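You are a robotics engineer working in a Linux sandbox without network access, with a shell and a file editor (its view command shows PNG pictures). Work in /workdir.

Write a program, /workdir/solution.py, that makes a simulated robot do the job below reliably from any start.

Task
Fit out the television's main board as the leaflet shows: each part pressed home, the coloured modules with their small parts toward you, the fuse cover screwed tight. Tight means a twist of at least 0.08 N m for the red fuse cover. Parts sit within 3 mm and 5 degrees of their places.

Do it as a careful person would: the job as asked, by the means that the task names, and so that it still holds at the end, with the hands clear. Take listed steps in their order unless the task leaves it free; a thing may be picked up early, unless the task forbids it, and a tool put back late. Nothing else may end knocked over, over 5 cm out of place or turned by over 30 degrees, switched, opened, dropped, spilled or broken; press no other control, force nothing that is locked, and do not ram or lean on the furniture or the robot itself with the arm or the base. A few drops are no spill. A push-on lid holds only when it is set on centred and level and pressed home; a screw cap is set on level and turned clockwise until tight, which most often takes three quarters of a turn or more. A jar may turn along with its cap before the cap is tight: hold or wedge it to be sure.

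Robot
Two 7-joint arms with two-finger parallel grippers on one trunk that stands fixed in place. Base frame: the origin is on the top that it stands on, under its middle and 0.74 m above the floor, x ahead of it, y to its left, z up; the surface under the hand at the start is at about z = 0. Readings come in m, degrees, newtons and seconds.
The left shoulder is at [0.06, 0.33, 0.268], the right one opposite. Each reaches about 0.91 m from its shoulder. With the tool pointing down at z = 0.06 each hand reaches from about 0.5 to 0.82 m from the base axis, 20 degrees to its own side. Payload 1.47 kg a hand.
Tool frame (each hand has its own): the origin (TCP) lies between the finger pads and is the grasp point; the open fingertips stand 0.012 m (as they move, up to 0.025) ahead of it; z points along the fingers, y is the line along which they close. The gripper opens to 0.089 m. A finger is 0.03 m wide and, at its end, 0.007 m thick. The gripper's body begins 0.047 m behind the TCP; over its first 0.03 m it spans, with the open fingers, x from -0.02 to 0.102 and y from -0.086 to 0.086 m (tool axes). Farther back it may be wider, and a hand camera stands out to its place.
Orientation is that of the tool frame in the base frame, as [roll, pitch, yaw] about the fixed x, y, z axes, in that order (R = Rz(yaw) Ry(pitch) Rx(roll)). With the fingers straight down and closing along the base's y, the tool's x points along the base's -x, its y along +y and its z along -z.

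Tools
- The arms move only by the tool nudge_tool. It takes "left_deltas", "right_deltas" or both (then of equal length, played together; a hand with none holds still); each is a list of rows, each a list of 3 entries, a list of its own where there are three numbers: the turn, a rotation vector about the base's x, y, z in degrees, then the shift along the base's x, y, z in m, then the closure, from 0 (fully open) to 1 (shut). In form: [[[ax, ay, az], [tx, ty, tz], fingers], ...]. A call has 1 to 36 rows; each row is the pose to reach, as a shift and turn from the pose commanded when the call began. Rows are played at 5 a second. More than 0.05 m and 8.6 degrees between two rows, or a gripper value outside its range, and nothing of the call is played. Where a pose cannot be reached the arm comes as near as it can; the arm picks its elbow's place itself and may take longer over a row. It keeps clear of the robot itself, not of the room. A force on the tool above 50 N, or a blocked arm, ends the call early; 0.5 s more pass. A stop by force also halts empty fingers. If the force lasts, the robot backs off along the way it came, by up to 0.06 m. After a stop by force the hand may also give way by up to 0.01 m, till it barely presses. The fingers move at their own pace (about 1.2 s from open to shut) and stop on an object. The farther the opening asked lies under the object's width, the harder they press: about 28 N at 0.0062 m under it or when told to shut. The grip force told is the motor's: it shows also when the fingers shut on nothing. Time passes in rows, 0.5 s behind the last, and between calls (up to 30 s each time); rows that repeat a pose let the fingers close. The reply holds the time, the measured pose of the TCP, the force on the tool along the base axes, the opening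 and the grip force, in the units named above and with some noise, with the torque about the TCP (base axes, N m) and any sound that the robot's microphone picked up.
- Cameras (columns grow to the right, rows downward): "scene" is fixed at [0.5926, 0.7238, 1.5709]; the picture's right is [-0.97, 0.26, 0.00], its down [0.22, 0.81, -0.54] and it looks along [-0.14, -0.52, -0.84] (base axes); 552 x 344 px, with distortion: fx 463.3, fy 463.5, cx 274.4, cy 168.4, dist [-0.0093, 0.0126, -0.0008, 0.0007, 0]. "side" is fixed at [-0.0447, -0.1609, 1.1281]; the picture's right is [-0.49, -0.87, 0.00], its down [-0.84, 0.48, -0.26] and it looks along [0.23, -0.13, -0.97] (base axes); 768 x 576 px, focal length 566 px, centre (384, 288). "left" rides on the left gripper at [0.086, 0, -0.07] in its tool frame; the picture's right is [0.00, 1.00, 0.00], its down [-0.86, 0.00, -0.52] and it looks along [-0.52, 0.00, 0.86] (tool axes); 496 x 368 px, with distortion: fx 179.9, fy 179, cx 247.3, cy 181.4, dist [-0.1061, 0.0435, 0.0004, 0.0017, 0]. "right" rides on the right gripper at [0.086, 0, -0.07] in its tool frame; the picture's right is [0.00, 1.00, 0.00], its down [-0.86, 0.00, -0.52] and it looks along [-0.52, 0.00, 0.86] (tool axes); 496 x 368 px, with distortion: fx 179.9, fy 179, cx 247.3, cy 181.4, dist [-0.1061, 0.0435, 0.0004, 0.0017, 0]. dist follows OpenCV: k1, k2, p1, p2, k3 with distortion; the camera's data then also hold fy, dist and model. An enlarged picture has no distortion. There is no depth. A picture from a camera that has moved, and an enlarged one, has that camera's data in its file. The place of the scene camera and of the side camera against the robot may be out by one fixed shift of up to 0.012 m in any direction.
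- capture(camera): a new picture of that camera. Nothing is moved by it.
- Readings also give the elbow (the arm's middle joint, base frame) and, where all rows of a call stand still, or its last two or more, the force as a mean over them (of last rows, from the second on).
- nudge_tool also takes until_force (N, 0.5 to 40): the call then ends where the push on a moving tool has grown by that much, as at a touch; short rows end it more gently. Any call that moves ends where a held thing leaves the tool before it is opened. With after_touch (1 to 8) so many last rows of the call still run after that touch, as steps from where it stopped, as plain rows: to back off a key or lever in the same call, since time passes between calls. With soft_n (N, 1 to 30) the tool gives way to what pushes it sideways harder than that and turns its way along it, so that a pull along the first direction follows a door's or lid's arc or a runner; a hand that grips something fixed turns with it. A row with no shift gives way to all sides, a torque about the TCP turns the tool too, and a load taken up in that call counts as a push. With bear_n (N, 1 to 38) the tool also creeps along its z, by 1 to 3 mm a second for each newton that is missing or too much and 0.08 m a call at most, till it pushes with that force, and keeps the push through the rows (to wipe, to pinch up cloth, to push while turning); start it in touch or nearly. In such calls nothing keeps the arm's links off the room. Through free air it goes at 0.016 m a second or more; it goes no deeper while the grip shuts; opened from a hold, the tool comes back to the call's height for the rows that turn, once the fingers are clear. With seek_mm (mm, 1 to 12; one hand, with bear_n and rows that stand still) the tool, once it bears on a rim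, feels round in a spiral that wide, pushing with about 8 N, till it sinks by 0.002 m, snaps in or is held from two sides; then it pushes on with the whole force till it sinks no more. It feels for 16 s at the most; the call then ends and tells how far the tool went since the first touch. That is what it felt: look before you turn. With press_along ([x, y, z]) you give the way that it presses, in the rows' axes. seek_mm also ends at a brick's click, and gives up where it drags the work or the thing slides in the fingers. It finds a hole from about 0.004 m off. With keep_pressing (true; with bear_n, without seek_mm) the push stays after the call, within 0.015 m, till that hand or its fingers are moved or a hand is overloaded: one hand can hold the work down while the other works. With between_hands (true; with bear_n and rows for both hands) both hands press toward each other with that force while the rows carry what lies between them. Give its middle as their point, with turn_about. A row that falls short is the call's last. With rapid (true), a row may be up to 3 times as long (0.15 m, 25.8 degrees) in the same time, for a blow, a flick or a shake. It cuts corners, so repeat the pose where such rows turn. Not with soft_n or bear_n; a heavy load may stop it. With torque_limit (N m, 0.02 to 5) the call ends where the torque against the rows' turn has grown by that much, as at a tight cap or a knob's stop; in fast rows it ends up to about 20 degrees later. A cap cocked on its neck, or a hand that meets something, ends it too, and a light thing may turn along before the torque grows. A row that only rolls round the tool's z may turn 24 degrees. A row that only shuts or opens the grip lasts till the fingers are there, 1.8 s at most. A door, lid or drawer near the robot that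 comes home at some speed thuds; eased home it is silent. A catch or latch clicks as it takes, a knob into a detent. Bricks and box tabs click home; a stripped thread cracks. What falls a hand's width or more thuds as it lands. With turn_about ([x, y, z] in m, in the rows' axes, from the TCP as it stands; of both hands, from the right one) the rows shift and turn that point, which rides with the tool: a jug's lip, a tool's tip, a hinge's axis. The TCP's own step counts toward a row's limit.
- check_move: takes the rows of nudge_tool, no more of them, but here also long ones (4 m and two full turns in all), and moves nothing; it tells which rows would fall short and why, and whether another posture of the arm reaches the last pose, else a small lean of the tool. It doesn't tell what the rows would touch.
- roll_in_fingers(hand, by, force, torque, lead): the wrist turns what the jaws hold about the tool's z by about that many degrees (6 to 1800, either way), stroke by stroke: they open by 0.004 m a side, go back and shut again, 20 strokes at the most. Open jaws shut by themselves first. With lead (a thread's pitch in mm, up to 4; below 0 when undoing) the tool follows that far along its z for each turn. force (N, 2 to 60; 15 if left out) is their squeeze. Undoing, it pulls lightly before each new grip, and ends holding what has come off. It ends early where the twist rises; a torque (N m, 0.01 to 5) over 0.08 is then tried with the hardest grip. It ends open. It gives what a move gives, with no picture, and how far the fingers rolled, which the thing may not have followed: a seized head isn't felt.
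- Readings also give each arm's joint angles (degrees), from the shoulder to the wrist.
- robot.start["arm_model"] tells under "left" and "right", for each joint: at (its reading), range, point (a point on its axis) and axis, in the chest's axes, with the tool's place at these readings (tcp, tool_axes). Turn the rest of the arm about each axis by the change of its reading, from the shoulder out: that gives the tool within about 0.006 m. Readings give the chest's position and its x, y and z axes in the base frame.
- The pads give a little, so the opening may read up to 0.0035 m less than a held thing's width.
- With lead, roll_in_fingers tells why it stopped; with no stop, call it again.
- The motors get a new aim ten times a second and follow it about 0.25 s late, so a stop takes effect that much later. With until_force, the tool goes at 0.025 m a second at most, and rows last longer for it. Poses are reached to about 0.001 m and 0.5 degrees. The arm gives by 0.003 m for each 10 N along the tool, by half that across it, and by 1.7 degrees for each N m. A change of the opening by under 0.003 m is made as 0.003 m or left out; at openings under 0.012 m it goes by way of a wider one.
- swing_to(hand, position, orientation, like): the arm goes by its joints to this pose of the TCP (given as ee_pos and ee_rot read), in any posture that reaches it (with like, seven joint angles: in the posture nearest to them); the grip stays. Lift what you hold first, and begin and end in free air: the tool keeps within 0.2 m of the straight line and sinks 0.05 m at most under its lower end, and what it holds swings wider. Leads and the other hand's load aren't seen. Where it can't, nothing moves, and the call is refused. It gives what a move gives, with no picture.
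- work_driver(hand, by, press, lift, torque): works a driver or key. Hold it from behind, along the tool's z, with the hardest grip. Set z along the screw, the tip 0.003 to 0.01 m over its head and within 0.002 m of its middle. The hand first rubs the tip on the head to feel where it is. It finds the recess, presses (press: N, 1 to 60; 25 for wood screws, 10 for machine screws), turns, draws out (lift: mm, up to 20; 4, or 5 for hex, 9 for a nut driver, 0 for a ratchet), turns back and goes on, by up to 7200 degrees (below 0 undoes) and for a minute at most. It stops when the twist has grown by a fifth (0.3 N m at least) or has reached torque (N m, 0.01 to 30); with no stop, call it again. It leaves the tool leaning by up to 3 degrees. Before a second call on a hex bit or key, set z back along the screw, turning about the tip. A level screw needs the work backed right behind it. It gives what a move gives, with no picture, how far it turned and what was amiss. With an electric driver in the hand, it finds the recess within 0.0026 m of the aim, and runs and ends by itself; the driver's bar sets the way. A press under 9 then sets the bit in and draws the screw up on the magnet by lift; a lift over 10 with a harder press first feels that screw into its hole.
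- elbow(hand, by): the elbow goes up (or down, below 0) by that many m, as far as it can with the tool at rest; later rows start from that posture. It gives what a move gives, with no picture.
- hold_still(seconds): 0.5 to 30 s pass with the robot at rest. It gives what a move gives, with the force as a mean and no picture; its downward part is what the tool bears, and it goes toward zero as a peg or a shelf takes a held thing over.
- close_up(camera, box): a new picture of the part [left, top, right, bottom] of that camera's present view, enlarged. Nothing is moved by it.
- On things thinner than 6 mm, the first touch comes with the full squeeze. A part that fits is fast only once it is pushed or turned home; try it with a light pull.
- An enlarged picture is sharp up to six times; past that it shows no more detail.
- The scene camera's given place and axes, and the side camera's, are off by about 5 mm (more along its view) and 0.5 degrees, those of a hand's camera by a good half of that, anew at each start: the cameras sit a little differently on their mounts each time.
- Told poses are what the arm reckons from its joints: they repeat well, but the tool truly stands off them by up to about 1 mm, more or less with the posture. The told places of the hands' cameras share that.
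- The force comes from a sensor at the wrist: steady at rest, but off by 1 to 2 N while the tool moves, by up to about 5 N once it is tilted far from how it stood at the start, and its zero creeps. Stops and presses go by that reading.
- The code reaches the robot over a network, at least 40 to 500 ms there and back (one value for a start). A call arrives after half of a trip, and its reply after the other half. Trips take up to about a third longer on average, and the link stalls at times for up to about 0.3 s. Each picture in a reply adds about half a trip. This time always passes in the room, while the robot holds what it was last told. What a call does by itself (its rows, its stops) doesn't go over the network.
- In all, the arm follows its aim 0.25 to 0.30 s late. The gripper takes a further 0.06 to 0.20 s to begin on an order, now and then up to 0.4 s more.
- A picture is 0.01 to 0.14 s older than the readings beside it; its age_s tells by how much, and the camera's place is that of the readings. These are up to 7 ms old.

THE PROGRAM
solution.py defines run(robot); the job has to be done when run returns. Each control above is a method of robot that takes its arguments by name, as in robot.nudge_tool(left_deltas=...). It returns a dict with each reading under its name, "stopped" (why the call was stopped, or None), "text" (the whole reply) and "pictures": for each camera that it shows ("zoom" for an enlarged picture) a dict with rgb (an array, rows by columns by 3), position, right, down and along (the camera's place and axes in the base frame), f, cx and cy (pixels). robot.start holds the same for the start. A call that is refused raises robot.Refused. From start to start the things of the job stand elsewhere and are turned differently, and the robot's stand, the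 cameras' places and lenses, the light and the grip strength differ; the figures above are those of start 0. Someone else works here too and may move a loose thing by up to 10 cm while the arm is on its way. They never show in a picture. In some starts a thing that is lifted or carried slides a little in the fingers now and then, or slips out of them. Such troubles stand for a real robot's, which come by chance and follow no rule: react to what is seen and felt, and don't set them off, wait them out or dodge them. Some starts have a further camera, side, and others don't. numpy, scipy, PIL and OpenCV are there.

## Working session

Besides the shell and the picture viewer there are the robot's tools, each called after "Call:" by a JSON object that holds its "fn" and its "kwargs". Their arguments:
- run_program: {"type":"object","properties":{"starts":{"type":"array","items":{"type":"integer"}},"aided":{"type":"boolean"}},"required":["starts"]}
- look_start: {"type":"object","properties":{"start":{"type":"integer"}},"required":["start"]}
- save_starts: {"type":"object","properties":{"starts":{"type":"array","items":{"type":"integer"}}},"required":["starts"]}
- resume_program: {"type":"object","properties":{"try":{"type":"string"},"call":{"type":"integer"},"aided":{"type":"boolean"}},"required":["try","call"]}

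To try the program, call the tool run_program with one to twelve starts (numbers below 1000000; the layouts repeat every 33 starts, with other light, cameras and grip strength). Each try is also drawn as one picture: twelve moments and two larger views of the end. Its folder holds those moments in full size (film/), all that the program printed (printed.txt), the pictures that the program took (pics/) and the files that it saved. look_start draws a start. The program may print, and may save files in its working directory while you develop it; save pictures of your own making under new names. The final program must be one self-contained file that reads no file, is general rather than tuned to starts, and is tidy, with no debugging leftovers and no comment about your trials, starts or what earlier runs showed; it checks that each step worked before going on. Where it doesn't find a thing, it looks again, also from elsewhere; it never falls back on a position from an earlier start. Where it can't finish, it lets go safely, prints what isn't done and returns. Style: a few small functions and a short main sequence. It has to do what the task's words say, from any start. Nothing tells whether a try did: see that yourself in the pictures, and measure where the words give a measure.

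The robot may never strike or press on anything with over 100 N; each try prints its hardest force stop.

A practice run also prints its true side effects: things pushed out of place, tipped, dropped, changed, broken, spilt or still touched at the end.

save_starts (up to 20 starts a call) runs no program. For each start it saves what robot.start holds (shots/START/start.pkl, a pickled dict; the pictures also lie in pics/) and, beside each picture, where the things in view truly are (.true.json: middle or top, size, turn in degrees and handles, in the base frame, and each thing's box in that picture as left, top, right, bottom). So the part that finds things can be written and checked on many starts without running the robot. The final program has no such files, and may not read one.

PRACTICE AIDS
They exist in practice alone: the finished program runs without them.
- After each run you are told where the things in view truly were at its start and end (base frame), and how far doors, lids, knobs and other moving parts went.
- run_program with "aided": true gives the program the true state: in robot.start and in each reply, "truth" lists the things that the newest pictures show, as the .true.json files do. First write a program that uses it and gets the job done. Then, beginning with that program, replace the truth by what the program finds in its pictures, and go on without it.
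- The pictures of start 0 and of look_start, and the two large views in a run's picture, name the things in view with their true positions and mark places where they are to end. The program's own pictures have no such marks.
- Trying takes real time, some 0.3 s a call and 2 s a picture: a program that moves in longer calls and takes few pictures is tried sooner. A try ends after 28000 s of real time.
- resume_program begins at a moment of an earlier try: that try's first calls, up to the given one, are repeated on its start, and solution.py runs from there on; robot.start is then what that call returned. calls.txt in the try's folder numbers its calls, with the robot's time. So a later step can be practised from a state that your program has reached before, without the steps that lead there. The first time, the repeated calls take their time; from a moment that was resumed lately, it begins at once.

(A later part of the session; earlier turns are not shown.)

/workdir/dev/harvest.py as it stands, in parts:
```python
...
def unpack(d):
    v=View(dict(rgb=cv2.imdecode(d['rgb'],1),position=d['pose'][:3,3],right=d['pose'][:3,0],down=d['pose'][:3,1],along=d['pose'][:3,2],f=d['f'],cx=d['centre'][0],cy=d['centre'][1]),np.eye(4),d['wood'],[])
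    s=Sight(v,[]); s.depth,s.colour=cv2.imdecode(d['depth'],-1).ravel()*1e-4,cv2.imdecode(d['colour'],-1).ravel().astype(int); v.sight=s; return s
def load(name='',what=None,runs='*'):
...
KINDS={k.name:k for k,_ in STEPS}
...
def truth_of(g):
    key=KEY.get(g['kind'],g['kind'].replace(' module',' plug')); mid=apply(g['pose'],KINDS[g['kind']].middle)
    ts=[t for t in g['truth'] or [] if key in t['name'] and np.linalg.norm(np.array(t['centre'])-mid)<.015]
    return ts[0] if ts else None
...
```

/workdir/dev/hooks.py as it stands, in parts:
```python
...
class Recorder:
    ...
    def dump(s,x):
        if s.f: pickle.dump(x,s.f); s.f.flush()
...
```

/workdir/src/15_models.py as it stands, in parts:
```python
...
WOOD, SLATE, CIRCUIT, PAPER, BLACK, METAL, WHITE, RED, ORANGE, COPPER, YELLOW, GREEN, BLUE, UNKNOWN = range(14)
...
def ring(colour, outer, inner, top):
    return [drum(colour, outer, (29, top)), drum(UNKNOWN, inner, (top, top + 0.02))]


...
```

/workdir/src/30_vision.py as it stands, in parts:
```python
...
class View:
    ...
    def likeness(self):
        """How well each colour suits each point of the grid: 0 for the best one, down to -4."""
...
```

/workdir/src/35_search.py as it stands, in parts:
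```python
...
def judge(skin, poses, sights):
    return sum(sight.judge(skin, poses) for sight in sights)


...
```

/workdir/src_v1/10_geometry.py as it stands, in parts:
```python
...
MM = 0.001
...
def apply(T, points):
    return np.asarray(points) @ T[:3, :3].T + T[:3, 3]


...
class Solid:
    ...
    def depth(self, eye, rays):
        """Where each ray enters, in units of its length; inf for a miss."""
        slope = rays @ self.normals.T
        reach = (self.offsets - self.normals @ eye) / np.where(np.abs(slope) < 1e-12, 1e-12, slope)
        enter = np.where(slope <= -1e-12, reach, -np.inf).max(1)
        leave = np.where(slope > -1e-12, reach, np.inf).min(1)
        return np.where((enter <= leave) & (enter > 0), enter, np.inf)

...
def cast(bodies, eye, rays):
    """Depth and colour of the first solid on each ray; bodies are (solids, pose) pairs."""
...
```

```bash
cd /workdir && cat src/75_fasten.py src/80_job.py src/90_main.py; cat dev/hooks.py dev/keep.py dev/harvest.py dev/build.py
```

```text
# ---------------------------------------------------------------- making a part fast

FITTED = np.array([3 * MM, 3 * MM, 5])      # how far a part may be from its seat: across, in height and in degrees


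def socket_sight(cell, arm, seat):
    sight = Sight(cell.view(arm, around(seat[:3, 3] + 8 * MM * Z, 70 * MM)), cell.bodies(but=arm.part))
    sight.add([(arm.part.kind.solids, arm.tcp @ inverse(arm.grasp.tool))])
    return sight


def line_up(cell, arm, seat, sights):
    """Bring the part just over its socket; returns the tool's height once the part is home."""
    kind = arm.part.kind
    height = (kind.mouth - kind.seat) * MM
    arm.feel_way(raised(seat @ arm.grasp.tool, height + 14 * MM))
    check_hold(cell, arm)
    leeway = spread(1.2, 0.15, pivot=seat[:3, 3] - cell.board[:3, 3])
    board, support = align(BOARD, cell.board, [*sights, socket_sight(cell, arm, seat)], leeway, (2, 1, 0.6))
    if support < BARELY_SEEN:
        raise Setback(f"the socket for the {kind.name} isn't to be seen")
    home = pose(apply(board @ inverse(cell.board), seat[:3, 3]), seat[:3, :3]) @ arm.grasp.tool
    arm.feel_way(raised(home, height + 4 * MM))
    arm.slide(raised(home, height + 3 * MM))
    return home[2, 3]


def press(arm, rest, floor, force):
    """Push on in small steps, yielding sideways, till a snap, that force or that height; then take the push off."""
    start, ordered = arm.tcp[:3, 3], np.zeros(3)
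    while not arm.snapped and arm.force[2] - rest[2] < force and arm.tcp[2, 3] > floor:
        step = (0.25 * MM * (arm.force - rest) + 0.6 * (start - arm.tcp[:3, 3])) * [1, 1, 0] - 2 * MM * Z
        arm.shift(step)
        ordered += step
        if arm.stopped:
            return
    arm.shift(arm.tcp[:3, 3] - start - ordered)


def screw_home(arm, home):
    """Turn the cover clockwise; tells whether it came tight well down its thread. If not, it is taken off again."""
    cover, arm.part = arm.part, None
    for _ in range(3):
        arm.call("roll_in_fingers", hand=arm.side, by=1500, force=20, torque=0.14, lead=2)
        if arm.stopped:
            break
    tight = "torque asked for" in (arm.stopped or "") and arm.tcp[2, 3] < home + 2 * MM
    if not tight:
        arm.call("roll_in_fingers", hand=arm.side, by=-1500, force=20, lead=-2)
        arm.set_opening(0)
    arm.part = cover
    return tight


def insert(cell, arm, put):
    """Carry the part to its socket and make it fast there; every second try feels round for the socket."""
    part, kind = arm.part, arm.part.kind
    cell.travel(arm, put.joints)
    sights, arm.snapped = [socket_sight(cell, arm, put.pose)], False
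    for attempt in range(4):
        home = line_up(cell, arm, put.pose, sights)
        rest = touch_down(arm, home - 3 * MM, 2 * MM)
        if attempt % 2 and kind is not COVER:
            arm.play([np.zeros(6)] * 2, bear_n=10, seek_mm=4, press_along=[0, 0, -1])
        press(arm, rest, home - 3 * MM, kind.push)
        left = arm.tcp[2, 3] - home
        if kind is COVER:
            done = left < 10 * MM and screw_home(arm, home)
        elif kind.snaps:
            done = arm.snapped or (attempt >= (3 if kind in MODULES.values() else 1) and left < (kind.mouth - kind.seat - 1) * MM)
        else:
            done = left < 2.5 * MM
        if done:
            let_go(cell, arm, put.opening, rest)
            part.pose = put.pose
            part.home = arm.snapped if kind.snaps else looks_seated(cell, arm, part)
            return
    raise Setback(f"the {kind.name} doesn't go in")


def misfit(kind, T, seat):
    """How far a pose is from the seat: across and in height, and in degrees."""
    T = unspun(kind, T, seat)
    step = min((step_between(seat @ spin, T) for spin in kind.spins), key=lambda step: step[3:] @ step[3:])
    return np.array([np.linalg.norm(step[:2]), abs(step[2]), np.degrees(np.linalg.norm(step[3:]))])


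def looks_seated(cell, arm, part):
    """Whether the hand's camera, from where it is, sees the part in the place where it should be."""
    sights = [sight_of(cell, arm, part)]
    T, support = align(part.kind.solids, part.pose, sights, spread([1, 1, 2], 2), (2.5, 1.2, 0.8))
    return support > BARELY_SEEN and colours_agree(part.kind, T, sights) and (misfit(part.kind, T, part.pose) < FITTED).all()


def press_with_fingertips(cell, part, seat):
    """Press home a part that stands in its socket; tells whether it went all the way."""
    hand, top, options = hand_balls(0.0), apply(seat, 2 * part.kind.middle) + tip_ahead(0) * Z, []
    for arm, yaw in itertools.product(cell.arms, range(0, 360, 30)):
        T, obstacles = pose(top) @ turn(Z, yaw) @ DOWN, cell.obstacles(arm, cell.hulls(but=part))
        if obstacles.hand_gaps([T], hand)[0] > 2 * MM:
            if reach := reachable(arm.side, [aloft(T, hand), T], hand, obstacles, arm.joints):
                options.append((*reach, arm, T))
    if not options:
        return False
    _, joints, arm, T = min(options, key=lambda option: option[0])
    cell.travel(arm, joints)
    arm.set_opening(0)
    arm.feel_way(raised(T, part.pose[2, 3] - seat[2, 3] + 6 * MM))
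    arm.snapped = False
    press(arm, touch_down(arm, top[2] - 3 * MM, 2 * MM), top[2] - 3 * MM, part.kind.push + 3)
    down = arm.snapped or abs(arm.tcp[2, 3] - top[2]) < 2 * MM
    cell.rise(arm)
    return down
# ---------------------------------------------------------------- the job

def carry(cell, part, move, seat, whim):
    """Take the part and bring it where the move ends, or else somewhere safe; the hand is empty afterwards."""
    arm = move.arm
    take(cell, part, move)
    for attempt in range(1, 6):
        try:
            lift(cell, arm)
            return (set_down if move.stopovers else insert)(cell, arm, move.put)
        except Setback:
            if not arm.part:
                raise
            move = Planner(cell, part, seat, whim + attempt).move_on(arm, (0, 1, 2, ASIDE)[attempt // 2:]) or move
    let_go(cell, arm, arm.opening + 8 * MM, touch_down(arm, 0, 5 * MM))
    raise Setback(f"the {part.kind.name} can't be brought anywhere")


def make_room(cell, part, seat, whim):
    """Put aside a loose neighbour that hems the part in."""
    for other in sorted(cell.loose(), key=lambda other: np.linalg.norm(other.middle - part.middle))[1:4]:
        if np.linalg.norm(other.middle - part.middle) < 0.13:
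            inspect(cell, other)
            if move := Planner(cell, other, seat, whim).first_move([ASIDE]):
                return carry(cell, other, move, seat, whim)
    raise Setback(f"the {part.kind.name} can't be got at")


def fetch(cell, kind, seat, whim):
    """Bring a part of that kind home, in as many moves as it takes."""
    if not cell.loose(kind):
        cell.mistakes.clear()
        cell.parts.append(Part(kind, seat))     # it may have dropped into its socket
    part = min(cell.loose(kind), key=lambda part: np.linalg.norm(part.middle - seat[:3, 3]) + 0.3 * whim * RNG.random())
    pressed = kind is COVER
    for _ in range(8):
        inspect(cell, part)
        if not pressed and (misfit(kind, part.pose, seat) < [4 * MM, (kind.mouth - kind.seat + 1.5) * MM, 10]).all():
            pressed, part.home = True, press_with_fingertips(cell, part, seat)
        elif move := Planner(cell, part, seat, whim).first_move():
            carry(cell, part, move, seat, whim)
        else:
            make_room(cell, part, seat, whim)
        if part.home:
            part.pose = seat
            return
    raise Setback(f"the {kind.name} won't stay where it is put")


def fit(cell, kind, seat):
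    """Do one step of the leaflet; after a setback, look round afresh and try again."""
    for attempt in range(10):
        try:
            if attempt or not cell.loose(kind):
                survey(cell, kind, cell.busy.tcp[:3, 3])
            return fetch(cell, kind, seat, whim=0.3 * attempt)
        except Setback as setback:
            trouble = setback
    raise trouble


def get_bearings(cell):
    for _ in range(3):
        try:
            locate_bench(cell)
            for arm in cell.arms:
                calibrate(cell, arm)
            return
        except Setback as setback:
            trouble = setback
    raise trouble
def run(robot):
    cell, steps = Cell(robot), list(STEPS)
    try:
        get_bearings(cell)
        while steps:
            kind, at = steps[0]
            fit(cell, kind, cell.board @ pose(np.r_[at, kind.seat] * MM))
            steps.pop(0)
    except Setback as setback:
        print(f"Stopped: {setback}. Not fitted: {', '.join(kind.name for kind, _ in steps)}.")
    for arm in cell.arms:
        with suppress(Setback):
            cell.park(arm)
# dev only: logging and recording
import time,os,pickle,traceback,functools,re
np.set_printoptions(precision=1,suppress=True,linewidth=220)
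REPLAY=globals().get('REPLAY')
LOG=open('log.txt' if not REPLAY else '/tmp/replay.log','w'); NOW=[0,0]; TRUTH={}; TRACE=[]
START=int(os.getcwd().split('start')[-1]) if not REPLAY else REPLAY-132000
def P(*a): print('%4d %5.0f'%tuple(NOW),*a,file=LOG,flush=True)
def S6(A,B,axes=np.eye(3)): s=step_between(A,B); return np.r_[s[:3]@axes*1e3,np.degrees(s[3:]@axes)]
def PS(T,k): return '%s z%s y%s'%(apply(T,k.middle)*1e3,(T[:3,2]*100).round().astype(int),(T[:3,1]*100).round().astype(int))
class Recorder:
    def __init__(s,robot):
        s.r=robot; s.Refused=robot.Refused; s.start=robot.start; s.f=open('rec.pkl','wb') if not REPLAY else None; s.dump(('start',{},s.slim(robot.start,True)))
    def slim(s,r,all=False):
        r=dict(r); r['pictures']={k:{**p,'rgb':cv2.imencode('.png',p['rgb'])[1]} for k,p in r.get('pictures',{}).items() if all or k=='zoom'} if s.f else {}
        return r
    def dump(s,x):
        if s.f: pickle.dump(x,s.f); s.f.flush()
    def __getattr__(s,name):
        def f(**kw):
            try: r=getattr(s.r,name)(**kw)
            except s.Refused as e:
                NOW[0]+=1; s.dump((name,kw,str(e))); P('   REFUSED',name,str(e)[:150]); raise
            NOW[0]+=1; NOW[1]=r.get('t',NOW[1]); s.dump((name,kw,s.slim(r)))
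            TRUTH['last']=r.get('truth',[])
            h=[l for l in r.get('text','').split('\n') if l.startswith('heard') and l!='heard: snap']
            if h or (r.get('stopped') and 'as much as was asked' not in r['stopped']): P('   .',name,str(r.get('stopped'))[:75],h)
            if name=='roll_in_fingers' or 'seek_mm' in kw: P('   text',re.sub(r'\n(left|right|chest|t:)[^\n]*','','\n'+r['text']).replace('\n',' | ')[:300])
            return r
        return f
def near_truth(part):
    ts=[t for t in TRUTH.get('last',[]) if np.linalg.norm(np.array(t['centre'])-part.middle)<.02]
    return ' '.join('T[%s %s %s %s %s]'%(t['name'][:6],(part.middle-t['centre'])*1e3,t['yaw'],t['tilt'],t['foot_top_z']) for t in ts)
def wrap(name,after=None,before=None,owner=None):
    f=getattr(owner,name) if owner else globals()[name]
    def g(*a,**k):
        pre=before(*a,**k) if before else None; t=time.process_time()
        r=f(*a,**k)
        if after:
            m=after(r,pre,*a,**k)
            if m is not None: P(name+('(%.0fs)'%(time.process_time()-t))*(time.process_time()-t>1.5),m)
        return r
    setattr(owner,name,g) if owner else globals().__setitem__(name,g)
ALIGNS=[]
wrap('align',lambda r,p,*a,**k:ALIGNS.append(r))
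wrap('locate_bench',lambda r,p,c:'%s leaflet %s'%(c.board[:3,3]*1e3,(inverse(c.board)@c.leaflet)[:3,3]*1e3))
wrap('calibrate',lambda r,p,c,a:'%s mount %s board %s'%(a.side,S6(np.eye(4),a.mount),S6(np.eye(4),c.board)))
wrap('survey',lambda r,p,c,*a:'missing %s '%[k.name for k in missing(c)]+'; '.join('%s %s'%(q.kind.name[:6],(q.middle*1e3).round().astype(int)) for q in c.parts if not q.home))
wrap('pinpoint',lambda r,p,k,g,s,tumbled=False:'  %s %s sup %.2f gain %s%s'%(k.name,PS(r[0],k),r[1],judge(k.skin,r[0][None],s)[:,0].round(),' tumbled'*tumbled))
wrap('inspect',lambda r,p,c,q:'%s moved %s %s'%(q.kind.name,(q.middle-p)*1e3,near_truth(q)),lambda c,q:q.middle)
def _mv(m,p,s,*a,**k): return 'NONE' if not m else '%s stopovers %d cost %.1f lean %.0f/%.0f w %.1f open %.0f/%.0f tool %s to %s'%(m.arm.side,m.stopovers,m.put.cost+(m.take.cost if m.take else 0),lean_of(s.start@m.grasp.tool),lean_of(m.put.pose@m.grasp.tool),m.grasp.width*1e3,m.take.opening*1e3 if m.take else 0,m.put.opening*1e3,m.grasp.tool[:3,3]*1e3,m.put.pose[:3,3]*1e3)
wrap('first_move',_mv,owner=Planner); wrap('move_on',_mv,owner=Planner)
wrap('take',lambda r,p,c,q,m:'  sup %.2f refined %s opening %.1f'%(ALIGNS[-1][1],S6(p,q.pose),m.arm.opening*1e3),lambda c,q,m:q.pose)
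wrap('check_hold',lambda r,p,c,a:'  sup %s change %s z%s %s'%(' '.join('%.2f'%f[1] for f in ALIGNS[-4:]),S6(inverse(p),inverse(a.grasp.tool)),(a.part.pose[:3,2]*100).round().astype(int),near_truth(a.part)),lambda c,a:a.grasp.tool)
wrap('line_up',lambda r,p,c,a,seat,s:(TRACE.__setitem__(slice(None),[r]),'  sup %.2f socket %s'%(ALIGNS[-1][1],(apply(ALIGNS[-1][0]@inverse(c.board),seat[:3,3])-seat[:3,3])*1e3))[1])
wrap('touch_down',lambda r,p,a,fl,*x:'  by %s force %s over floor %.1f'%(S6(p,a.tcp)[:3],a.force-r,(a.tcp[2,3]-fl)*1e3),lambda a,*x:a.tcp)
STEPLOG=[]
wrap('shift',lambda r,p,a,by:STEPLOG.append((a.tcp[:3,3],a.force)),owner=Arm)
wrap('press',lambda r,p,a,rest,fl,f:'  %s %s xy %s left %s'%('SNAP' if a.snapped else 'nosnap',' '.join('%.1f:%.0f'%((x[2]-fl)*1e3-3,F[2]-rest[2]) for x,F in STEPLOG),(a.tcp[:2,3]-p[:2,3])*1e3,a.force-rest),lambda a,*x:(STEPLOG.clear(),a.tcp)[1])
wrap('screw_home',lambda r,p,a,h:'%s left %.1f'%(r,(a.tcp[2,3]-h)*1e3))
wrap('looks_seated',lambda r,p,c,a,q:'  %s sup %.2f misfit %s %s'%(r,ALIGNS[-1][1],misfit(q.kind,ALIGNS[-1][0],q.pose)*[1e3,1e3,1],near_truth(q)))
wrap('press_with_fingertips',lambda r,p,*a:str(r))
wrap('insert',lambda r,p,c,a,put:(p.kind.snaps and looks_seated(c,a,p),'RESULT %s %s'%(p.kind.name,p.home))[1],lambda c,a,put:a.part)
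wrap('fit',None,lambda c,k,s:P('==== STEP',sum(q.home for q in c.parts),k.name))
_init=Setback.__init__
def _sb(s,m): _init(s,m); P('SETBACK',m)
Setback.__init__=_sb
_run=run
def run(robot):
    t0=time.time()
    try: _run(Recorder(robot))
    except Exception: P(traceback.format_exc())
    finally: P('END wall %.0f cpu %.0f'%(time.time()-t0,time.process_time()))
# dev only: keeps the close sights in sights.pkl
def keep_sights(G,path):
    out=open(path,'wb'); last=[]
    def png(a): return cv2.imencode('.png',a)[1]
    def pack(s):
        v=s.view
        if not hasattr(s,'packed'): s.packed=dict(rgb=png(v.rgb.astype(np.uint8)),pose=v.pose,f=v.f,centre=v.centre,wood=v.wood,depth=png((np.minimum(s.depth,6)*1e4).astype(np.uint16).reshape(v.rows,-1)),colour=png(s.colour.astype(np.uint8).reshape(v.rows,-1)))
        return s.packed
    def add(what,kind,T,sights,**k): pickle.dump(dict(what=what,kind=kind.name,pose=T,sights=[pack(s) for s in sights],call=G['NOW'][0],truth=G['TRUTH'].get('last'),**k),out); out.flush()
    f=G['sight_of']
    def g(*a,**k): last[:]=last[-1:]+[f(*a,**k)]; return last[-1]
    G['sight_of']=g
    p=G['pinpoint']
    def q(kind,guesses,sights,*a,**k):
        r=p(kind,guesses,sights,*a,**k)
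        if not a and not k: add('free',kind,r[0],sights,support=r[1],guess=guesses[0])
        return r
    G['pinpoint']=q
    c=G['check_hold']
    def h(cell,arm,*a,**k):
        exp=arm.tcp@G['inverse'](arm.grasp.tool); r=c(cell,arm,*a,**k); add('held',arm.part.kind,arm.part.pose,last[-1:],guess=exp,tcp=arm.tcp); return r
    G['check_hold']=h
    l=G['looks_seated']
    def m(cell,arm,part):
        r=l(cell,arm,part); add('seat',part.kind,part.pose,last[-1:],ok=r); return r
    G['looks_seated']=m
if 'REPLAY' in globals() and not REPLAY: keep_sights(globals(),'sights.pkl')
"""The close sights of recorded runs (runs/*/sights.pkl)."""
from core import *
from rec import *
def one(run):
    exec(open('dev/keep.py').read(),globals()); replay(run,patch=lambda G:keep_sights(G,f'runs/{run}/sights.pkl')); print(run,flush=True)
def unpack(d):
    v=View(dict(rgb=cv2.imdecode(d['rgb'],1),position=d['pose'][:3,3],right=d['pose'][:3,0],down=d['pose'][:3,1],along=d['pose'][:3,2],f=d['f'],cx=d['centre'][0],cy=d['centre'][1]),np.eye(4),d['wood'],[])
    s=Sight(v,[]); s.depth,s.colour=cv2.imdecode(d['depth'],-1).ravel()*1e-4,cv2.imdecode(d['colour'],-1).ravel().astype(int); v.sight=s; return s
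def load(name='',what=None,runs='*'):
    out=[]
    for f in sorted(glob.glob(f'runs/{runs}/sights.pkl')):
        h=open(f,'rb')
        while True:
            try: g=pickle.load(h)
            except (EOFError,pickle.UnpicklingError): break
            if g['kind'].startswith(name) and what in (None,g['what']): out.append(dict(g,run=f.split('/')[1]))
    return out
KINDS={k.name:k for k,_ in STEPS}
KEY={'flyback transformer':'flyback','power transformer':'power','fuse':'long fuse','fuse cover':'cover','tuner':'tuner'}
def truth_of(g):
    key=KEY.get(g['kind'],g['kind'].replace(' module',' plug')); mid=apply(g['pose'],KINDS[g['kind']].middle)
    ts=[t for t in g['truth'] or [] if key in t['name'] and np.linalg.norm(np.array(t['centre'])-mid)<.015]
    return ts[0] if ts else None
if __name__=='__main__': one(sys.argv[1])
import sys,glob
files=sorted(glob.glob('/workdir/src/[0-9]*.py'))+sys.argv[1:]
open('/workdir/solution.py','w').write('\n\n'.join(open(f).read().rstrip()+'\n' for f in files))
```

```bash
cd /workdir && export OMP_NUM_THREADS=1 OPENBLAS_NUM_THREADS=1; cat dev/core.py dev/rec.py dev/t17.py; ls runs | tail -30; du -sh runs; df -h /workdir | tail -1
```

```text
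import glob,json,pickle,sys,time
sys.path.insert(0,'/workdir/dev')
for _f in sorted(glob.glob('/workdir/src/[0-8]*.py')): exec(compile(open(_f).read(),_f,'exec'))
from mont import mont
np.set_printoptions(precision=2,suppress=True,linewidth=200)
def pic(f):
    d=json.load(open(f[:-4]+'.json')); d['rgb']=cv2.imread(f)[...,::-1].copy(); return d
def draw(view,bodies,K=2,others=(),crop=None):
    sight=Sight(view,list(others))
    im=cv2.resize(view.rgb[...,::-1].astype(np.uint8),None,fx=K,fy=K,interpolation=cv2.INTER_CUBIC); allp=[]
    for solids,T in bodies:
        e=Edges(sight,solids,T,1); p,w=e.points,e.weight
        uv=(view.project(apply(T,p))+0.5)*K-0.5; allp+=list(uv)
        for q,ww in zip(uv,w): cv2.circle(im,tuple(int(round(c*16)) for c in q),14,(0,255,0) if ww>.7 else (255,0,255),-1,cv2.LINE_AA,4)
    if crop and allp:
        lo=np.maximum(np.min(allp,0)-crop,0).astype(int); hi=(np.max(allp,0)+crop).astype(int); im=im[lo[1]:hi[1],lo[0]:hi[0]]
    return im
def fit_dims(make,dims,items,sig=3.0,reaches=(2,1,1,0.6),fixed=(),leeway=None,verbose=True):
    """items: list of [T,views]; make(dims)->solids. Joint fit of dims and each item's pose."""
    keys=[k for k in dims if k not in fixed]; dims=dict(dims); d0=dict(dims); n=len(keys)
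    leeway=spread([5,5,0.3],[.1,.1,5]) if leeway is None else leeway; leeway=leeway.diagonal(); T0=[it[0] for it in items]
    for reach in reaches:
        base=make(dims); pert=[make({**dims,k:dims[k]+1e-3}) for k in keys]; rows=[]
        for ii,(T,views) in enumerate(items):
            for v in views:
                eye=apply(inverse(T),v.eye)
                def pts(solids):
                    out=[]
                    for s,b in zip(solids,base):
                        if s.edges.shape!=b.edges.shape: s=b
                        o=s.outline(eye); ob=b.outline(eye)
                        if len(o[0])!=len(ob[0]): o=ob
                        out.append(o[0]+o[1])
                    return np.concatenate(out)
                allp=pts(base); v.sight=getattr(v,'sight',None) or Sight(v,list(getattr(v,'others',()))); e=Edges(v.sight,base,T,reach); p,w=e.points,e.weight
                if len(p)<5: continue
                from scipy.spatial import cKDTree
                idx=cKDTree(allp).query(p)[1]
                width,pix,nor,where,st=e.width,e.pixels,e.normal,e.where,e.strength
                J=np.zeros((len(p),n+6*len(items)))
                for j in range(n):
                    ch=[i for i,(s,b) in enumerate(zip(pert[j],base)) if s.edges.shape!=b.edges.shape or s.bevel!=b.bevel or not np.array_equal(s.edges,b.edges)]
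                    if ch: J[:,j]=((v.project(apply(T,pts([pert[j][i] if i in ch else base[i] for i in range(len(base))])[idx]))-pix)*nor).sum(1)/1e-3
                for j in range(6): J[:,n+6*ii+j]=((v.project(apply(displaced(T,np.eye(6)[j]*1e-6),p))-pix)*nor).sum(1)/1e-6
                rows.append((J,where,st,w,width))
        x=np.zeros(n+6*len(items)); pw=np.r_[np.full(n,sig),np.tile(leeway,len(items))]**-2.
        xp=np.r_[[d0[k]-dims[k] for k in keys],np.concatenate([step_between(it[0],t0) for it,t0 in zip(items,T0)])]
        for narrow in (.6,.5,.4,.35,.3,.3,.3,.3):
            A=np.diag(pw); b=pw*(xp-x); fs=0;tt=0
            for J,where,st,w,width in rows:
                sg=max(.7,narrow*width); miss=where-(J@x)[:,None]; sh=st*np.exp(-.5*(miss/sg)**2); su=sh.sum(1); m=(sh*miss).sum(1)/(su+1e-9); tr=w*su/(su+.15)/(2*sg)**2
                A+=J.T@(J*tr[:,None]); b+=J.T@(m*tr); fs+=w@sh.max(1); tt+=w.sum()
            x+=np.linalg.solve(A,b)
        for j,k in enumerate(keys): dims[k]+=x[j]
        for ii,it in enumerate(items): it[0]=displaced(it[0],x[n+6*ii:n+6*ii+6])
    sd=np.sqrt(np.diag(np.linalg.inv(A)))
    if verbose: print('support %.2f'%(fs/tt),' '.join('%s=%.2f%s'%(k,dims[k],'?' if sd[j]>0.3 else '') for j,k in enumerate(keys)))
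    return dims
def dataset(run):
    d=pickle.load(open(run+'/data.pkl','rb'))
    for v in d['views']: v['pic']['rgb']=cv2.imdecode(v['pic']['rgb'],1)
    return d
import pickle,cv2,numpy as np,glob
def records(run):
    f=open(glob.glob(f'/workdir/runs/{run}')[0]+'/rec.pkl','rb'); out=[]
    while True:
        try: out.append(pickle.load(f))
        except EOFError: return out
def unslim(r):
    return {**r,'pictures':{k:{**p,'rgb':cv2.imdecode(p['rgb'],1)} for k,p in r['pictures'].items()}}
class Stop(BaseException): pass
class Replay:
    class Refused(Exception): pass
    def __init__(s,run,until=10**9): s.R=records(run); s.start=unslim(s.R[0][2]); s.k=0; s.until=until
    def __getattr__(s,name):
        def f(**kw):
            s.k+=1
            if s.k>=len(s.R) or s.k>s.until or s.R[s.k][0]!=name: raise Stop(s.k)
            r=s.R[s.k][2]
            if isinstance(r,str): raise s.Refused(r)
            return unslim(r)
        return f
def replay(run,until=10**9,patch=None):
    """Runs the try's own program on its replies; returns its globals, with the calls of some functions in CALLS."""
    G={'REPLAY':int(run.split('start')[1])+33*4*1000,'__name__':'sol'}
    import sys,types; m=types.ModuleType('sol'); m.__dict__.update(G); sys.modules['sol']=m; G=m.__dict__
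    exec(compile(open(f'/workdir/runs/{run}/solution.py').read(),'sol','exec'),G)
    if patch: patch(G)
    try: G['run'](Replay(run,until))
    except Stop as e: G['STOPPED']=e
    return G
from core import *
from rec import *
def zooms(run,a,b,size=330):
    R=records(run); out=[]
    for k,(nm,kw,r) in enumerate(R):
        if nm=='close_up' and a<=k<=b:
            im=unslim(r)['pictures']['zoom']['rgb'][...,::-1]; f=size/max(im.shape); im=cv2.resize(im,None,fx=f,fy=f,interpolation=cv2.INTER_AREA); cv2.putText(im,'%s %d'%(run[4:],k),(3,14),0,.45,(0,255,255),1); out.append(im)
    return out
if __name__=='__main__':
    ims=[]; size=330
    for a in sys.argv[1:]:
        if a.isdigit(): size=int(a); continue
        run,lo,hi=a.split(':'); ims+=zooms(run,int(lo),int(hi),size)
    mont(ims,min(len(ims),2000//size)); print(len(ims))
013_start3
013_start6
013_start8
013_start9
014_start0
014_start1
014_start2
014_start3
015_start10
015_start11
015_start6
015_start7
015_start8
015_start9
016_start12
016_start13
016_start14
016_start15
016_start16
016_start17
017_start0
017_start1
017_start2
017_start3
017_start4
017_start5
018_start0
019_start0
020_start1
020_start2
2.1G	runs
/dev/vda        252G  4.4G   77G   6% /
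```

```bash
cd /workdir && export OMP_NUM_THREADS=1 OPENBLAS_NUM_THREADS=1; cat > dev/t27.py <<'E'
from harvest import *
for g in load('','free','017*'):
    k=KINDS[g['kind']]; ss=[unpack(d) for d in g['sights']]
    t=truth_of(g); gain,area=judge(k.skin,g['pose'][None],ss)[:,0]
    full=len(ss)*2*np.prod(k.half/MM)**(2/3)*2
    if g['support']<0.56 or gain<1.5*area: print(g['run'],g['call'],k.name[:10],'T' if t else '-',len(ss),'sup %.2f g/a %.2f area %.2f'%(g['support'],gain/(area+1),area/full),(apply(g['pose'],k.middle)*1e3).round())
E
python3 dev/t27.py
```

```text
017_start0 67 blue modul T 2 sup 0.52 g/a 3.02 area 1.84 [358.  78.  33.]
017_start0 102 yellow mod T 2 sup 0.50 g/a 3.56 area 1.83 [238.  78.  32.]
017_start0 137 red module T 2 sup 0.54 g/a 3.49 area 1.83 [298.  -8.  32.]
017_start0 173 flyback tr T 2 sup 0.51 g/a 3.43 area 1.39 [ 529. -655.   17.]
017_start0 295 heat sink - 2 sup 0.14 g/a 3.66 area 1.44 [446. 118.  10.]
017_start0 342 heat sink T 2 sup 0.51 g/a 3.77 area 1.43 [480.  11.  10.]
017_start0 370 heat sink T 2 sup 0.55 g/a 2.91 area 0.43 [603. 110.  16.]
017_start0 413 white modu T 2 sup 0.40 g/a 2.99 area 1.81 [298.  79.  32.]
017_start0 454 green modu T 2 sup 0.45 g/a 3.59 area 1.81 [358.  -8.  32.]
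017_start0 543 shield can T 2 sup 0.43 g/a 3.55 area 1.54 [ 38. -96.  28.]
017_start0 627 capacitor T 2 sup 0.55 g/a 1.70 area 1.39 [ 440. -569.   22.]
017_start0 720 capacitor T 2 sup 0.54 g/a 2.25 area 1.27 [ 480. -610.   22.]
017_start0 760 tuner T 2 sup 0.51 g/a 3.61 area 1.90 [441. 118.  10.]
017_start0 788 tuner T 2 sup 0.53 g/a 2.63 area 0.88 [480.  73.  24.]
017_start0 828 relay T 2 sup 0.46 g/a 3.25 area 2.03 [  94. -432.   10.]
017_start0 834 relay T 4 sup 0.34 g/a 3.31 area 1.89 [  95. -432.   10.]
017_start0 979 relay T 2 sup 0.47 g/a 3.53 area 1.77 [ 557. -543.   10.]
017_start0 1004 relay T 2 sup 0.42 g/a 3.56 area 1.77 [ 479. -570.   10.]
017_start0 1031 relay T 2 sup 0.55 g/a 3.35 area 1.61 [ 441. -589.   19.]
017_start0 1086 relay - 2 sup 0.13 g/a 1.23 area 0.53 [ 323. -238.   48.]
017_start0 1164 relay - 2 sup 0.37 g/a 1.06 area 0.76 [ 319. -264.   39.]
017_start0 1211 relay - 2 sup 0.75 g/a -2.32 area 0.02 [ 314. -259.   47.]
017_start0 1256 relay - 2 sup 0.22 g/a 1.56 area 1.42 [ 329. -255.   53.]
017_start0 1303 relay - 2 sup 0.30 g/a 1.15 area 0.59 [ 254. -189.   47.]
017_start0 1329 relay - 2 sup 0.20 g/a 2.10 area 0.87 [ 319. -310.   37.]
017_start0 1475 relay - 2 sup 0.35 g/a -1.72 area 0.32 [ 243. -284.   19.]
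017_start0 1499 relay T 2 sup 0.47 g/a 3.32 area 1.97 [  94. -432.   10.]
017_start0 1505 relay T 4 sup 0.40 g/a 3.39 area 1.86 [  95. -432.   10.]
017_start0 1546 relay T 2 sup 0.49 g/a 3.40 area 2.03 [  94. -432.   10.]
017_start0 1552 relay T 4 sup 0.32 g/a 3.37 area 1.89 [  95. -432.   10.]
017_start0 1630 relay - 2 sup 0.31 g/a 0.82 area 1.31 [ 313. -272.   51.]
017_start1 69 blue modul T 2 sup 0.39 g/a 3.01 area 1.85 [407. 228.  32.]
017_start1 112 yellow mod T 2 sup 0.40 g/a 3.52 area 1.85 [287. 228.  32.]
017_start1 150 red module T 2 sup 0.44 g/a 3.51 area 1.85 [348. 142.  32.]
017_start1 347 heat sink T 2 sup 0.51 g/a 3.75 area 1.43 [ 207. -333.   10.]
017_start1 435 heat sink T 2 sup 0.52 g/a 2.96 area 0.42 [ 188. -359.   18.]
017_start1 441 heat sink T 4 sup 0.51 g/a 3.12 area 0.43 [ 188. -360.   17.]
017_start1 490 white modu T 2 sup 0.34 g/a 2.94 area 1.86 [348. 229.  32.]
017_start1 515 white modu - 2 sup 0.15 g/a 0.00 area 0.00 [421. 308.  20.]
017_start1 610 white modu - 2 sup 0.17 g/a 0.78 area 0.14 [448. -16.  16.]
017_start1 639 white modu - 2 sup 0.15 g/a -1.73 area 0.41 [ 443. -144.   36.]
017_start1 674 white modu - 2 sup 0.17 g/a -1.00 area 0.05 [ 418. -103.   20.]
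017_start1 706 white modu - 2 sup 0.16 g/a -1.62 area 0.59 [287. -89.  30.]
017_start1 744 white modu - 2 sup 0.40 g/a -2.81 area 0.07 [380. -13.  22.]
017_start1 883 white modu - 2 sup 0.24 g/a -3.00 area 0.03 [357. -89.  20.]
017_start1 919 white modu T 2 sup 0.35 g/a 2.80 area 1.86 [347. 229.  32.]
017_start1 976 green modu T 2 sup 0.49 g/a 3.45 area 1.86 [407. 142.  32.]
017_start1 1338 capacitor T 4 sup 0.55 g/a 2.16 area 1.31 [ 489. -560.   22.]
017_start1 1462 relay T 2 sup 0.47 g/a 3.42 area 1.68 [ 230. -278.   10.]
017_start1 1520 relay T 2 sup 0.46 g/a 3.36 area 1.61 [168. -17.  18.]
017_start1 1559 relay T 2 sup 0.51 g/a 3.35 area 1.81 [ 520. -462.   10.]
017_start1 1588 relay T 2 sup 0.56 g/a 2.61 area 1.60 [ 529. -480.   18.]
017_start2 58 blue modul T 2 sup 0.44 g/a 3.14 area 1.82 [407. 429.  32.]
017_start2 102 yellow mod T 2 sup 0.54 g/a 3.64 area 1.77 [287. 429.  32.]
017_start2 244 heat sink T 2 sup 0.56 g/a 3.62 area 1.36 [483. -48.  10.]
017_start2 272 heat sink T 2 sup 0.53 g/a 3.50 area 1.42 [ 570. -239.   10.]
017_start2 408 white modu T 2 sup 0.37 g/a 2.91 area 1.83 [347. 429.  32.]
017_start2 430 white modu - 2 sup 0.24 g/a 3.04 area 2.19 [404. 272.   5.]
017_start2 464 white modu - 2 sup 0.18 g/a -0.60 area 1.26 [329. 169.  36.]
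017_start2 492 white modu - 2 sup 0.19 g/a -1.36 area 0.75 [350. 159.  41.]
017_start2 532 white modu - 2 sup 0.64 g/a -1.16 area 0.27 [407. 270.   2.]
017_start2 606 white modu - 2 sup 0.31 g/a 1.10 area 2.05 [ 775. -104.    2.]
017_start2 642 white modu - 1 sup 0.38 g/a 1.17 area 0.79 [781. -61.  -3.]
017_start2 669 white modu - 2 sup 0.30 g/a 1.26 area 1.35 [ 774. -127.    1.]
017_start2 792 white modu - 2 sup 0.22 g/a 1.37 area 0.63 [757. 225.  20.]
017_start3 55 blue modul T 2 sup 0.55 g/a 3.14 area 1.83 [406.  28.  32.]
017_start3 96 yellow mod T 2 sup 0.43 g/a 3.60 area 1.83 [287.  29.  32.]
017_start3 132 red module T 2 sup 0.50 g/a 3.55 area 1.84 [347. -57.  32.]
017_start3 168 flyback tr T 2 sup 0.42 g/a 3.21 area 1.34 [ 597. -681.   16.]
017_start3 317 heat sink T 2 sup 0.45 g/a 3.67 area 1.43 [ 610. -758.   10.]
017_start3 341 heat sink T 2 sup 0.48 g/a 3.82 area 1.44 [ 569. -700.   10.]
017_start3 417 white modu T 2 sup 0.44 g/a 2.77 area 1.84 [347.  29.  32.]
017_start3 453 green modu T 2 sup 0.43 g/a 3.44 area 1.83 [407. -57.  32.]
017_start3 662 capacitor T 3 sup 0.55 g/a 2.23 area 1.35 [ 589. -679.   22.]
017_start3 959 relay T 2 sup 0.46 g/a 2.57 area 1.78 [ 210. -707.   10.]
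017_start3 985 relay T 2 sup 0.49 g/a 3.26 area 1.60 [ 169. -619.   18.]
017_start4 75 blue modul T 2 sup 0.55 g/a 3.13 area 1.85 [356. 428.  32.]
017_start4 112 yellow mod T 2 sup 0.43 g/a 3.50 area 1.86 [236. 428.  32.]
017_start4 149 red module T 2 sup 0.40 g/a 3.52 area 1.83 [296. 342.  33.]
017_start4 190 flyback tr T 2 sup 0.53 g/a 3.17 area 1.38 [ 427. -241.   16.]
017_start4 223 flyback tr T 2 sup 0.54 g/a 3.12 area 1.03 [ 500. -401.   31.]
017_start4 260 heat sink T 2 sup 0.48 g/a 3.74 area 1.44 [457. -26.  10.]
017_start4 286 heat sink T 2 sup 0.50 g/a 3.06 area 0.43 [ 419. -200.   19.]
017_start4 348 heat sink - 2 sup 0.14 g/a -0.62 area 0.29 [282. -65.  54.]
017_start4 491 heat sink - 2 sup 0.14 g/a -2.23 area 0.30 [315.  48.  32.]
017_start4 580 heat sink - 2 sup 0.28 g/a 0.00 area 0.00 [380. -74.  38.]
017_start4 610 heat sink T 4 sup 0.50 g/a 3.07 area 1.44 [ 453. -341.   10.]
017_start4 649 heat sink T 2 sup 0.46 g/a 3.44 area 1.44 [ 478. -374.   10.]
017_start4 729 white modu T 2 sup 0.38 g/a 3.00 area 1.87 [296. 428.  32.]
017_start4 844 shield can T 2 sup 0.47 g/a 3.17 area 1.39 [504. 493.  28.]
017_start4 850 shield can T 4 sup 0.52 g/a 3.51 area 1.61 [504. 493.  28.]
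017_start4 949 capacitor T 2 sup 0.50 g/a 1.72 area 1.38 [ 421. -198.   22.]
017_start4 952 capacitor T 3 sup 0.52 g/a 2.01 area 1.35 [ 421. -198.   22.]
017_start4 1108 capacitor T 2 sup 0.42 g/a 1.64 area 1.38 [ 422. -198.   22.]
017_start4 1111 capacitor T 3 sup 0.47 g/a 2.01 area 1.35 [ 422. -198.   22.]
017_start4 1148 tuner T 2 sup 0.56 g/a 3.39 area 1.88 [453. 175.   9.]
017_start4 1199 tuner T 2 sup 0.52 g/a 2.43 area 0.88 [478. 358.  24.]
017_start4 1235 relay T 2 sup 0.42 g/a 3.42 area 1.74 [ 497. -247.   10.]
017_start4 1262 relay T 2 sup 0.56 g/a 3.30 area 1.61 [ 462. -200.   18.]
017_start4 1321 relay T 2 sup 0.54 g/a 3.34 area 1.91 [72. 70.  9.]
017_start4 1350 relay T 2 sup 0.47 g/a 2.69 area 1.80 [118. 100.  10.]
017_start4 1386 relay T 2 sup 0.42 g/a 3.38 area 1.48 [ 58. 140.  18.]
017_start4 1481 fuse cover - 2 sup 0.47 g/a 3.80 area 1.38 [ 381. -433.   14.]
017_start4 1484 fuse cover - 3 sup 0.44 g/a 3.79 area 1.38 [ 380. -433.   14.]
017_start4 1552 power tran T 2 sup 0.52 g/a 2.86 area 1.55 [ 117. -160.   23.]
017_start5 55 blue modul T 2 sup 0.46 g/a 3.05 area 1.87 [406. 278.  32.]
017_start5 99 yellow mod T 2 sup 0.55 g/a 3.33 area 1.90 [287. 278.  33.]
017_start5 140 red module T 2 sup 0.51 g/a 3.58 area 1.88 [346. 193.  32.]
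017_start5 357 flyback tr T 2 sup 0.44 g/a 2.44 area 1.35 [ 682. -378.   16.]
017_start5 474 heat sink T 2 sup 0.56 g/a 3.41 area 1.43 [ 608. -392.   10.]
017_start5 537 heat sink - 2 sup 0.53 g/a 3.25 area 1.43 [ 495. -544.    9.]
017_start5 601 white modu T 2 sup 0.50 g/a 2.63 area 1.91 [346. 279.  33.]
017_start5 642 green modu T 2 sup 0.54 g/a 3.50 area 1.87 [406. 192.  32.]
017_start5 1023 capacitor T 2 sup 0.55 g/a 1.86 area 1.44 [113. 277.  12.]
017_start5 1136 capacitor T 2 sup 0.73 g/a 1.17 area 0.91 [115. 276.  14.]
017_start5 1144 capacitor T 4 sup 0.55 g/a 1.73 area 1.18 [113. 277.  12.]
```

```bash
cd /workdir && export OMP_NUM_THREADS=1 OPENBLAS_NUM_THREADS=1; ls runs/*/sights.pkl | wc -l; cat > dev/t27.py <<'E'
from harvest import *
def sil(kind,T,sights):
    """pixelwise: inside share agreeing, ring share unexplained"""
    ins=np.zeros(2); ring=np.zeros(2); 
    for s in sights:
        v=s.view; depth,col=cast([(kind.solids,T)],v.eye,s.rays)
        m=(depth<s.depth+3*MM).reshape(v.rows,-1).astype(np.uint8)
        if m.sum()<10: continue
        px=v.f/2*MM/np.median(depth[m.ravel()>0])
        d=cv2.distanceTransform(1-m,cv2.DIST_L2,3).ravel()/px
        di=cv2.distanceTransform(m,cv2.DIST_L2,3).ravel()/px
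        own=v.likeness[np.unique(kind.skin.colours[kind.skin.colours<UNKNOWN])].max(0)
        fg=own-s.explained>1
        r=(d>1.0)&(d<4)&(s.colour!=UNKNOWN); i=(di>1.0)&(di<4)
        ins+=[(fg&i).sum(),i.sum()]; ring+=[(fg&r).sum(),r.sum()]
    return ins[0]/(ins[1]+1),ring[0]/(ring[1]+1)
rows=[]
for g in load('','free','*'):
    k=KINDS[g['kind']]; ss=[unpack(d) for d in g['sights']]
    t=truth_of(g); gain,area=judge(k.skin,g['pose'][None],ss)[:,0]
    full=len(ss)*2*np.prod(k.half/MM)**(2/3)*2
    rows.append((g['run'],g['call'],k.name,bool(t),len(ss),g['support'],gain/(area+1),area/full,*sil(k,g['pose'],ss)))
pickle.dump(rows,open('/tmp/rows.pkl','wb'))
import collections
for name in KINDS:
    T=np.array([r[5:] for r in rows if r[2]==name and r[3]])
    if len(T): print('%-20s n=%3d'%(name,len(T)),'min',T.min(0),'med',np.median(T,0),'max ring',T[:,4].max().round(2))
for r in rows:
    if not r[3]: print(r[0],r[1],r[2][:12],r[4],np.array(r[5:]))
E
time python3 dev/t27.py
```

```text
6
blue module          n=  6 min [0.39 3.01 1.82 0.95 0.02] med [0.49 3.09 1.84 0.96 0.02] max ring 0.02
yellow module        n=  6 min [0.4  3.33 1.77 0.9  0.01] med [0.47 3.54 1.84 0.96 0.02] max ring 0.02
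red module           n=  6 min [0.4  3.49 1.82 0.97 0.02] med [0.5  3.53 1.83 0.98 0.02] max ring 0.02
flyback transformer  n= 17 min [0.42 1.93 1.03 0.66 0.04] med [0.61 3.18 1.35 0.99 0.15] max ring 0.34
heat sink            n= 25 min [0.45 2.64 0.42 0.28 0.  ] med [0.56 3.41 1.42 0.6  0.  ] max ring 0.02
white module         n=  7 min [0.34 2.63 1.81 0.86 0.02] med [0.38 2.91 1.86 0.98 0.02] max ring 0.03
green module         n=  5 min [0.43 3.44 1.81 0.95 0.02] med [0.49 3.5  1.86 0.98 0.02] max ring 0.02
shield can           n= 15 min [0.43 3.06 1.39 0.81 0.  ] med [0.67 3.43 1.61 0.94 0.  ] max ring 0.01
capacitor            n= 46 min [0.42 1.17 0.91 0.44 0.  ] med [0.62 2.34 1.38 0.62 0.  ] max ring 0.0
tuner                n= 11 min [0.51 2.43 0.88 0.45 0.  ] med [0.6  3.5  1.88 0.77 0.  ] max ring 0.01
relay                n= 23 min [0.32 2.57 1.48 0.79 0.  ] med [0.47 3.35 1.78 0.98 0.04] max ring 0.24
fuse                 n=  6 min [0.57 2.06 0.98 0.77 0.  ] med [0.61 2.47 1.11 0.79 0.02] max ring 0.11
power transformer    n=  7 min [0.52 2.85 1.5  0.97 0.05] med [0.68 2.91 1.58 1.   0.13] max ring 0.3
017_start0 236 heat sink 2 [0.6  3.5  1.43 0.67 0.  ]
017_start0 261 heat sink 2 [0.68 2.95 0.43 0.37 0.01]
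017_start0 295 heat sink 2 [0.14 3.66 1.44 0.98 0.55]
017_start0 1086 relay 2 [0.13 1.23 0.53 0.69 0.78]
017_start0 1164 relay 2 [0.37 1.06 0.76 0.71 0.63]
017_start0 1211 relay 2 [0.61 0.   0.   0.   0.06]
017_start0 1211 relay 2 [ 0.75 -2.32  0.02  0.    0.06]
017_start0 1256 relay 2 [0.22 1.56 1.42 0.8  0.73]
017_start0 1303 relay 2 [0.3  1.15 0.59 0.74 0.28]
017_start0 1329 relay 2 [0.2  2.1  0.87 0.81 0.43]
017_start0 1475 relay 2 [ 0.35 -1.72  0.32  0.13  0.03]
017_start0 1630 relay 2 [0.31 0.82 1.31 0.61 0.32]
017_start1 255 heat sink 2 [0.67 3.52 1.43 0.67 0.  ]
017_start1 279 heat sink 2 [0.57 3.67 1.43 0.68 0.  ]
017_start1 306 heat sink 2 [0.6  2.82 0.43 0.35 0.01]
017_start1 515 white module 2 [0.15 0.   0.   0.   0.  ]
017_start1 610 white module 2 [0.17 0.78 0.14 0.   0.  ]
017_start1 639 white module 2 [ 0.15 -1.73  0.41  0.05  0.04]
017_start1 674 white module 2 [ 0.17 -1.    0.05  0.04  0.08]
017_start1 706 white module 2 [ 0.16 -1.62  0.59  0.07  0.03]
017_start1 744 white module 2 [ 0.4  -2.81  0.07  0.    0.  ]
017_start1 883 white module 2 [ 0.24 -3.    0.03  0.    0.04]
017_start1 1671 fuse cover 2 [0.67 3.88 1.53 1.   0.  ]
017_start1 1677 fuse cover 4 [0.65 3.89 1.47 1.   0.  ]
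017_start1 1712 fuse cover 2 [0.6  3.84 1.52 1.   0.  ]
017_start1 1715 fuse cover 3 [0.61 3.87 1.48 1.   0.  ]
017_start2 340 heat sink 2 [0.64 3.83 1.41 0.7  0.  ]
017_start2 370 heat sink 2 [0.63 3.   0.42 0.36 0.01]
017_start2 430 white module 2 [0.24 3.04 2.19 0.83 0.25]
017_start2 464 white module 2 [ 0.18 -0.6   1.26  0.26  0.01]
017_start2 492 white module 2 [ 0.19 -1.36  0.75  0.11  0.06]
017_start2 532 white module 2 [ 0.64 -1.16  0.27  0.    0.02]
017_start2 606 white module 2 [0.31 1.1  2.05 0.36 0.13]
017_start2 642 white module 1 [0.38 1.17 0.79 0.   0.01]
017_start2 669 white module 2 [0.3  1.26 1.35 0.26 0.04]
017_start2 792 white module 2 [0.22 1.37 0.63 0.68 0.21]
017_start3 1064 fuse cover 2 [0.57 3.91 1.42 1.   0.  ]
017_start3 1088 fuse cover 2 [0.61 3.86 1.42 1.   0.  ]
017_start4 348 heat sink 2 [ 0.14 -0.62  0.29  0.11  0.02]
017_start4 491 heat sink 2 [ 0.14 -2.23  0.3   0.03  0.03]
017_start4 580 heat sink 2 [0.28 0.   0.   0.   0.07]
017_start4 1481 fuse cover 2 [0.47 3.8  1.38 1.   0.  ]
017_start4 1484 fuse cover 3 [0.44 3.79 1.38 1.   0.  ]
017_start5 537 heat sink 2 [0.53 3.25 1.43 0.6  0.01]
017_start5 564 heat sink 2 [0.56 2.72 0.43 0.34 0.03]
real	0m18.559s
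user	0m15.268s
sys	0m3.246s
```

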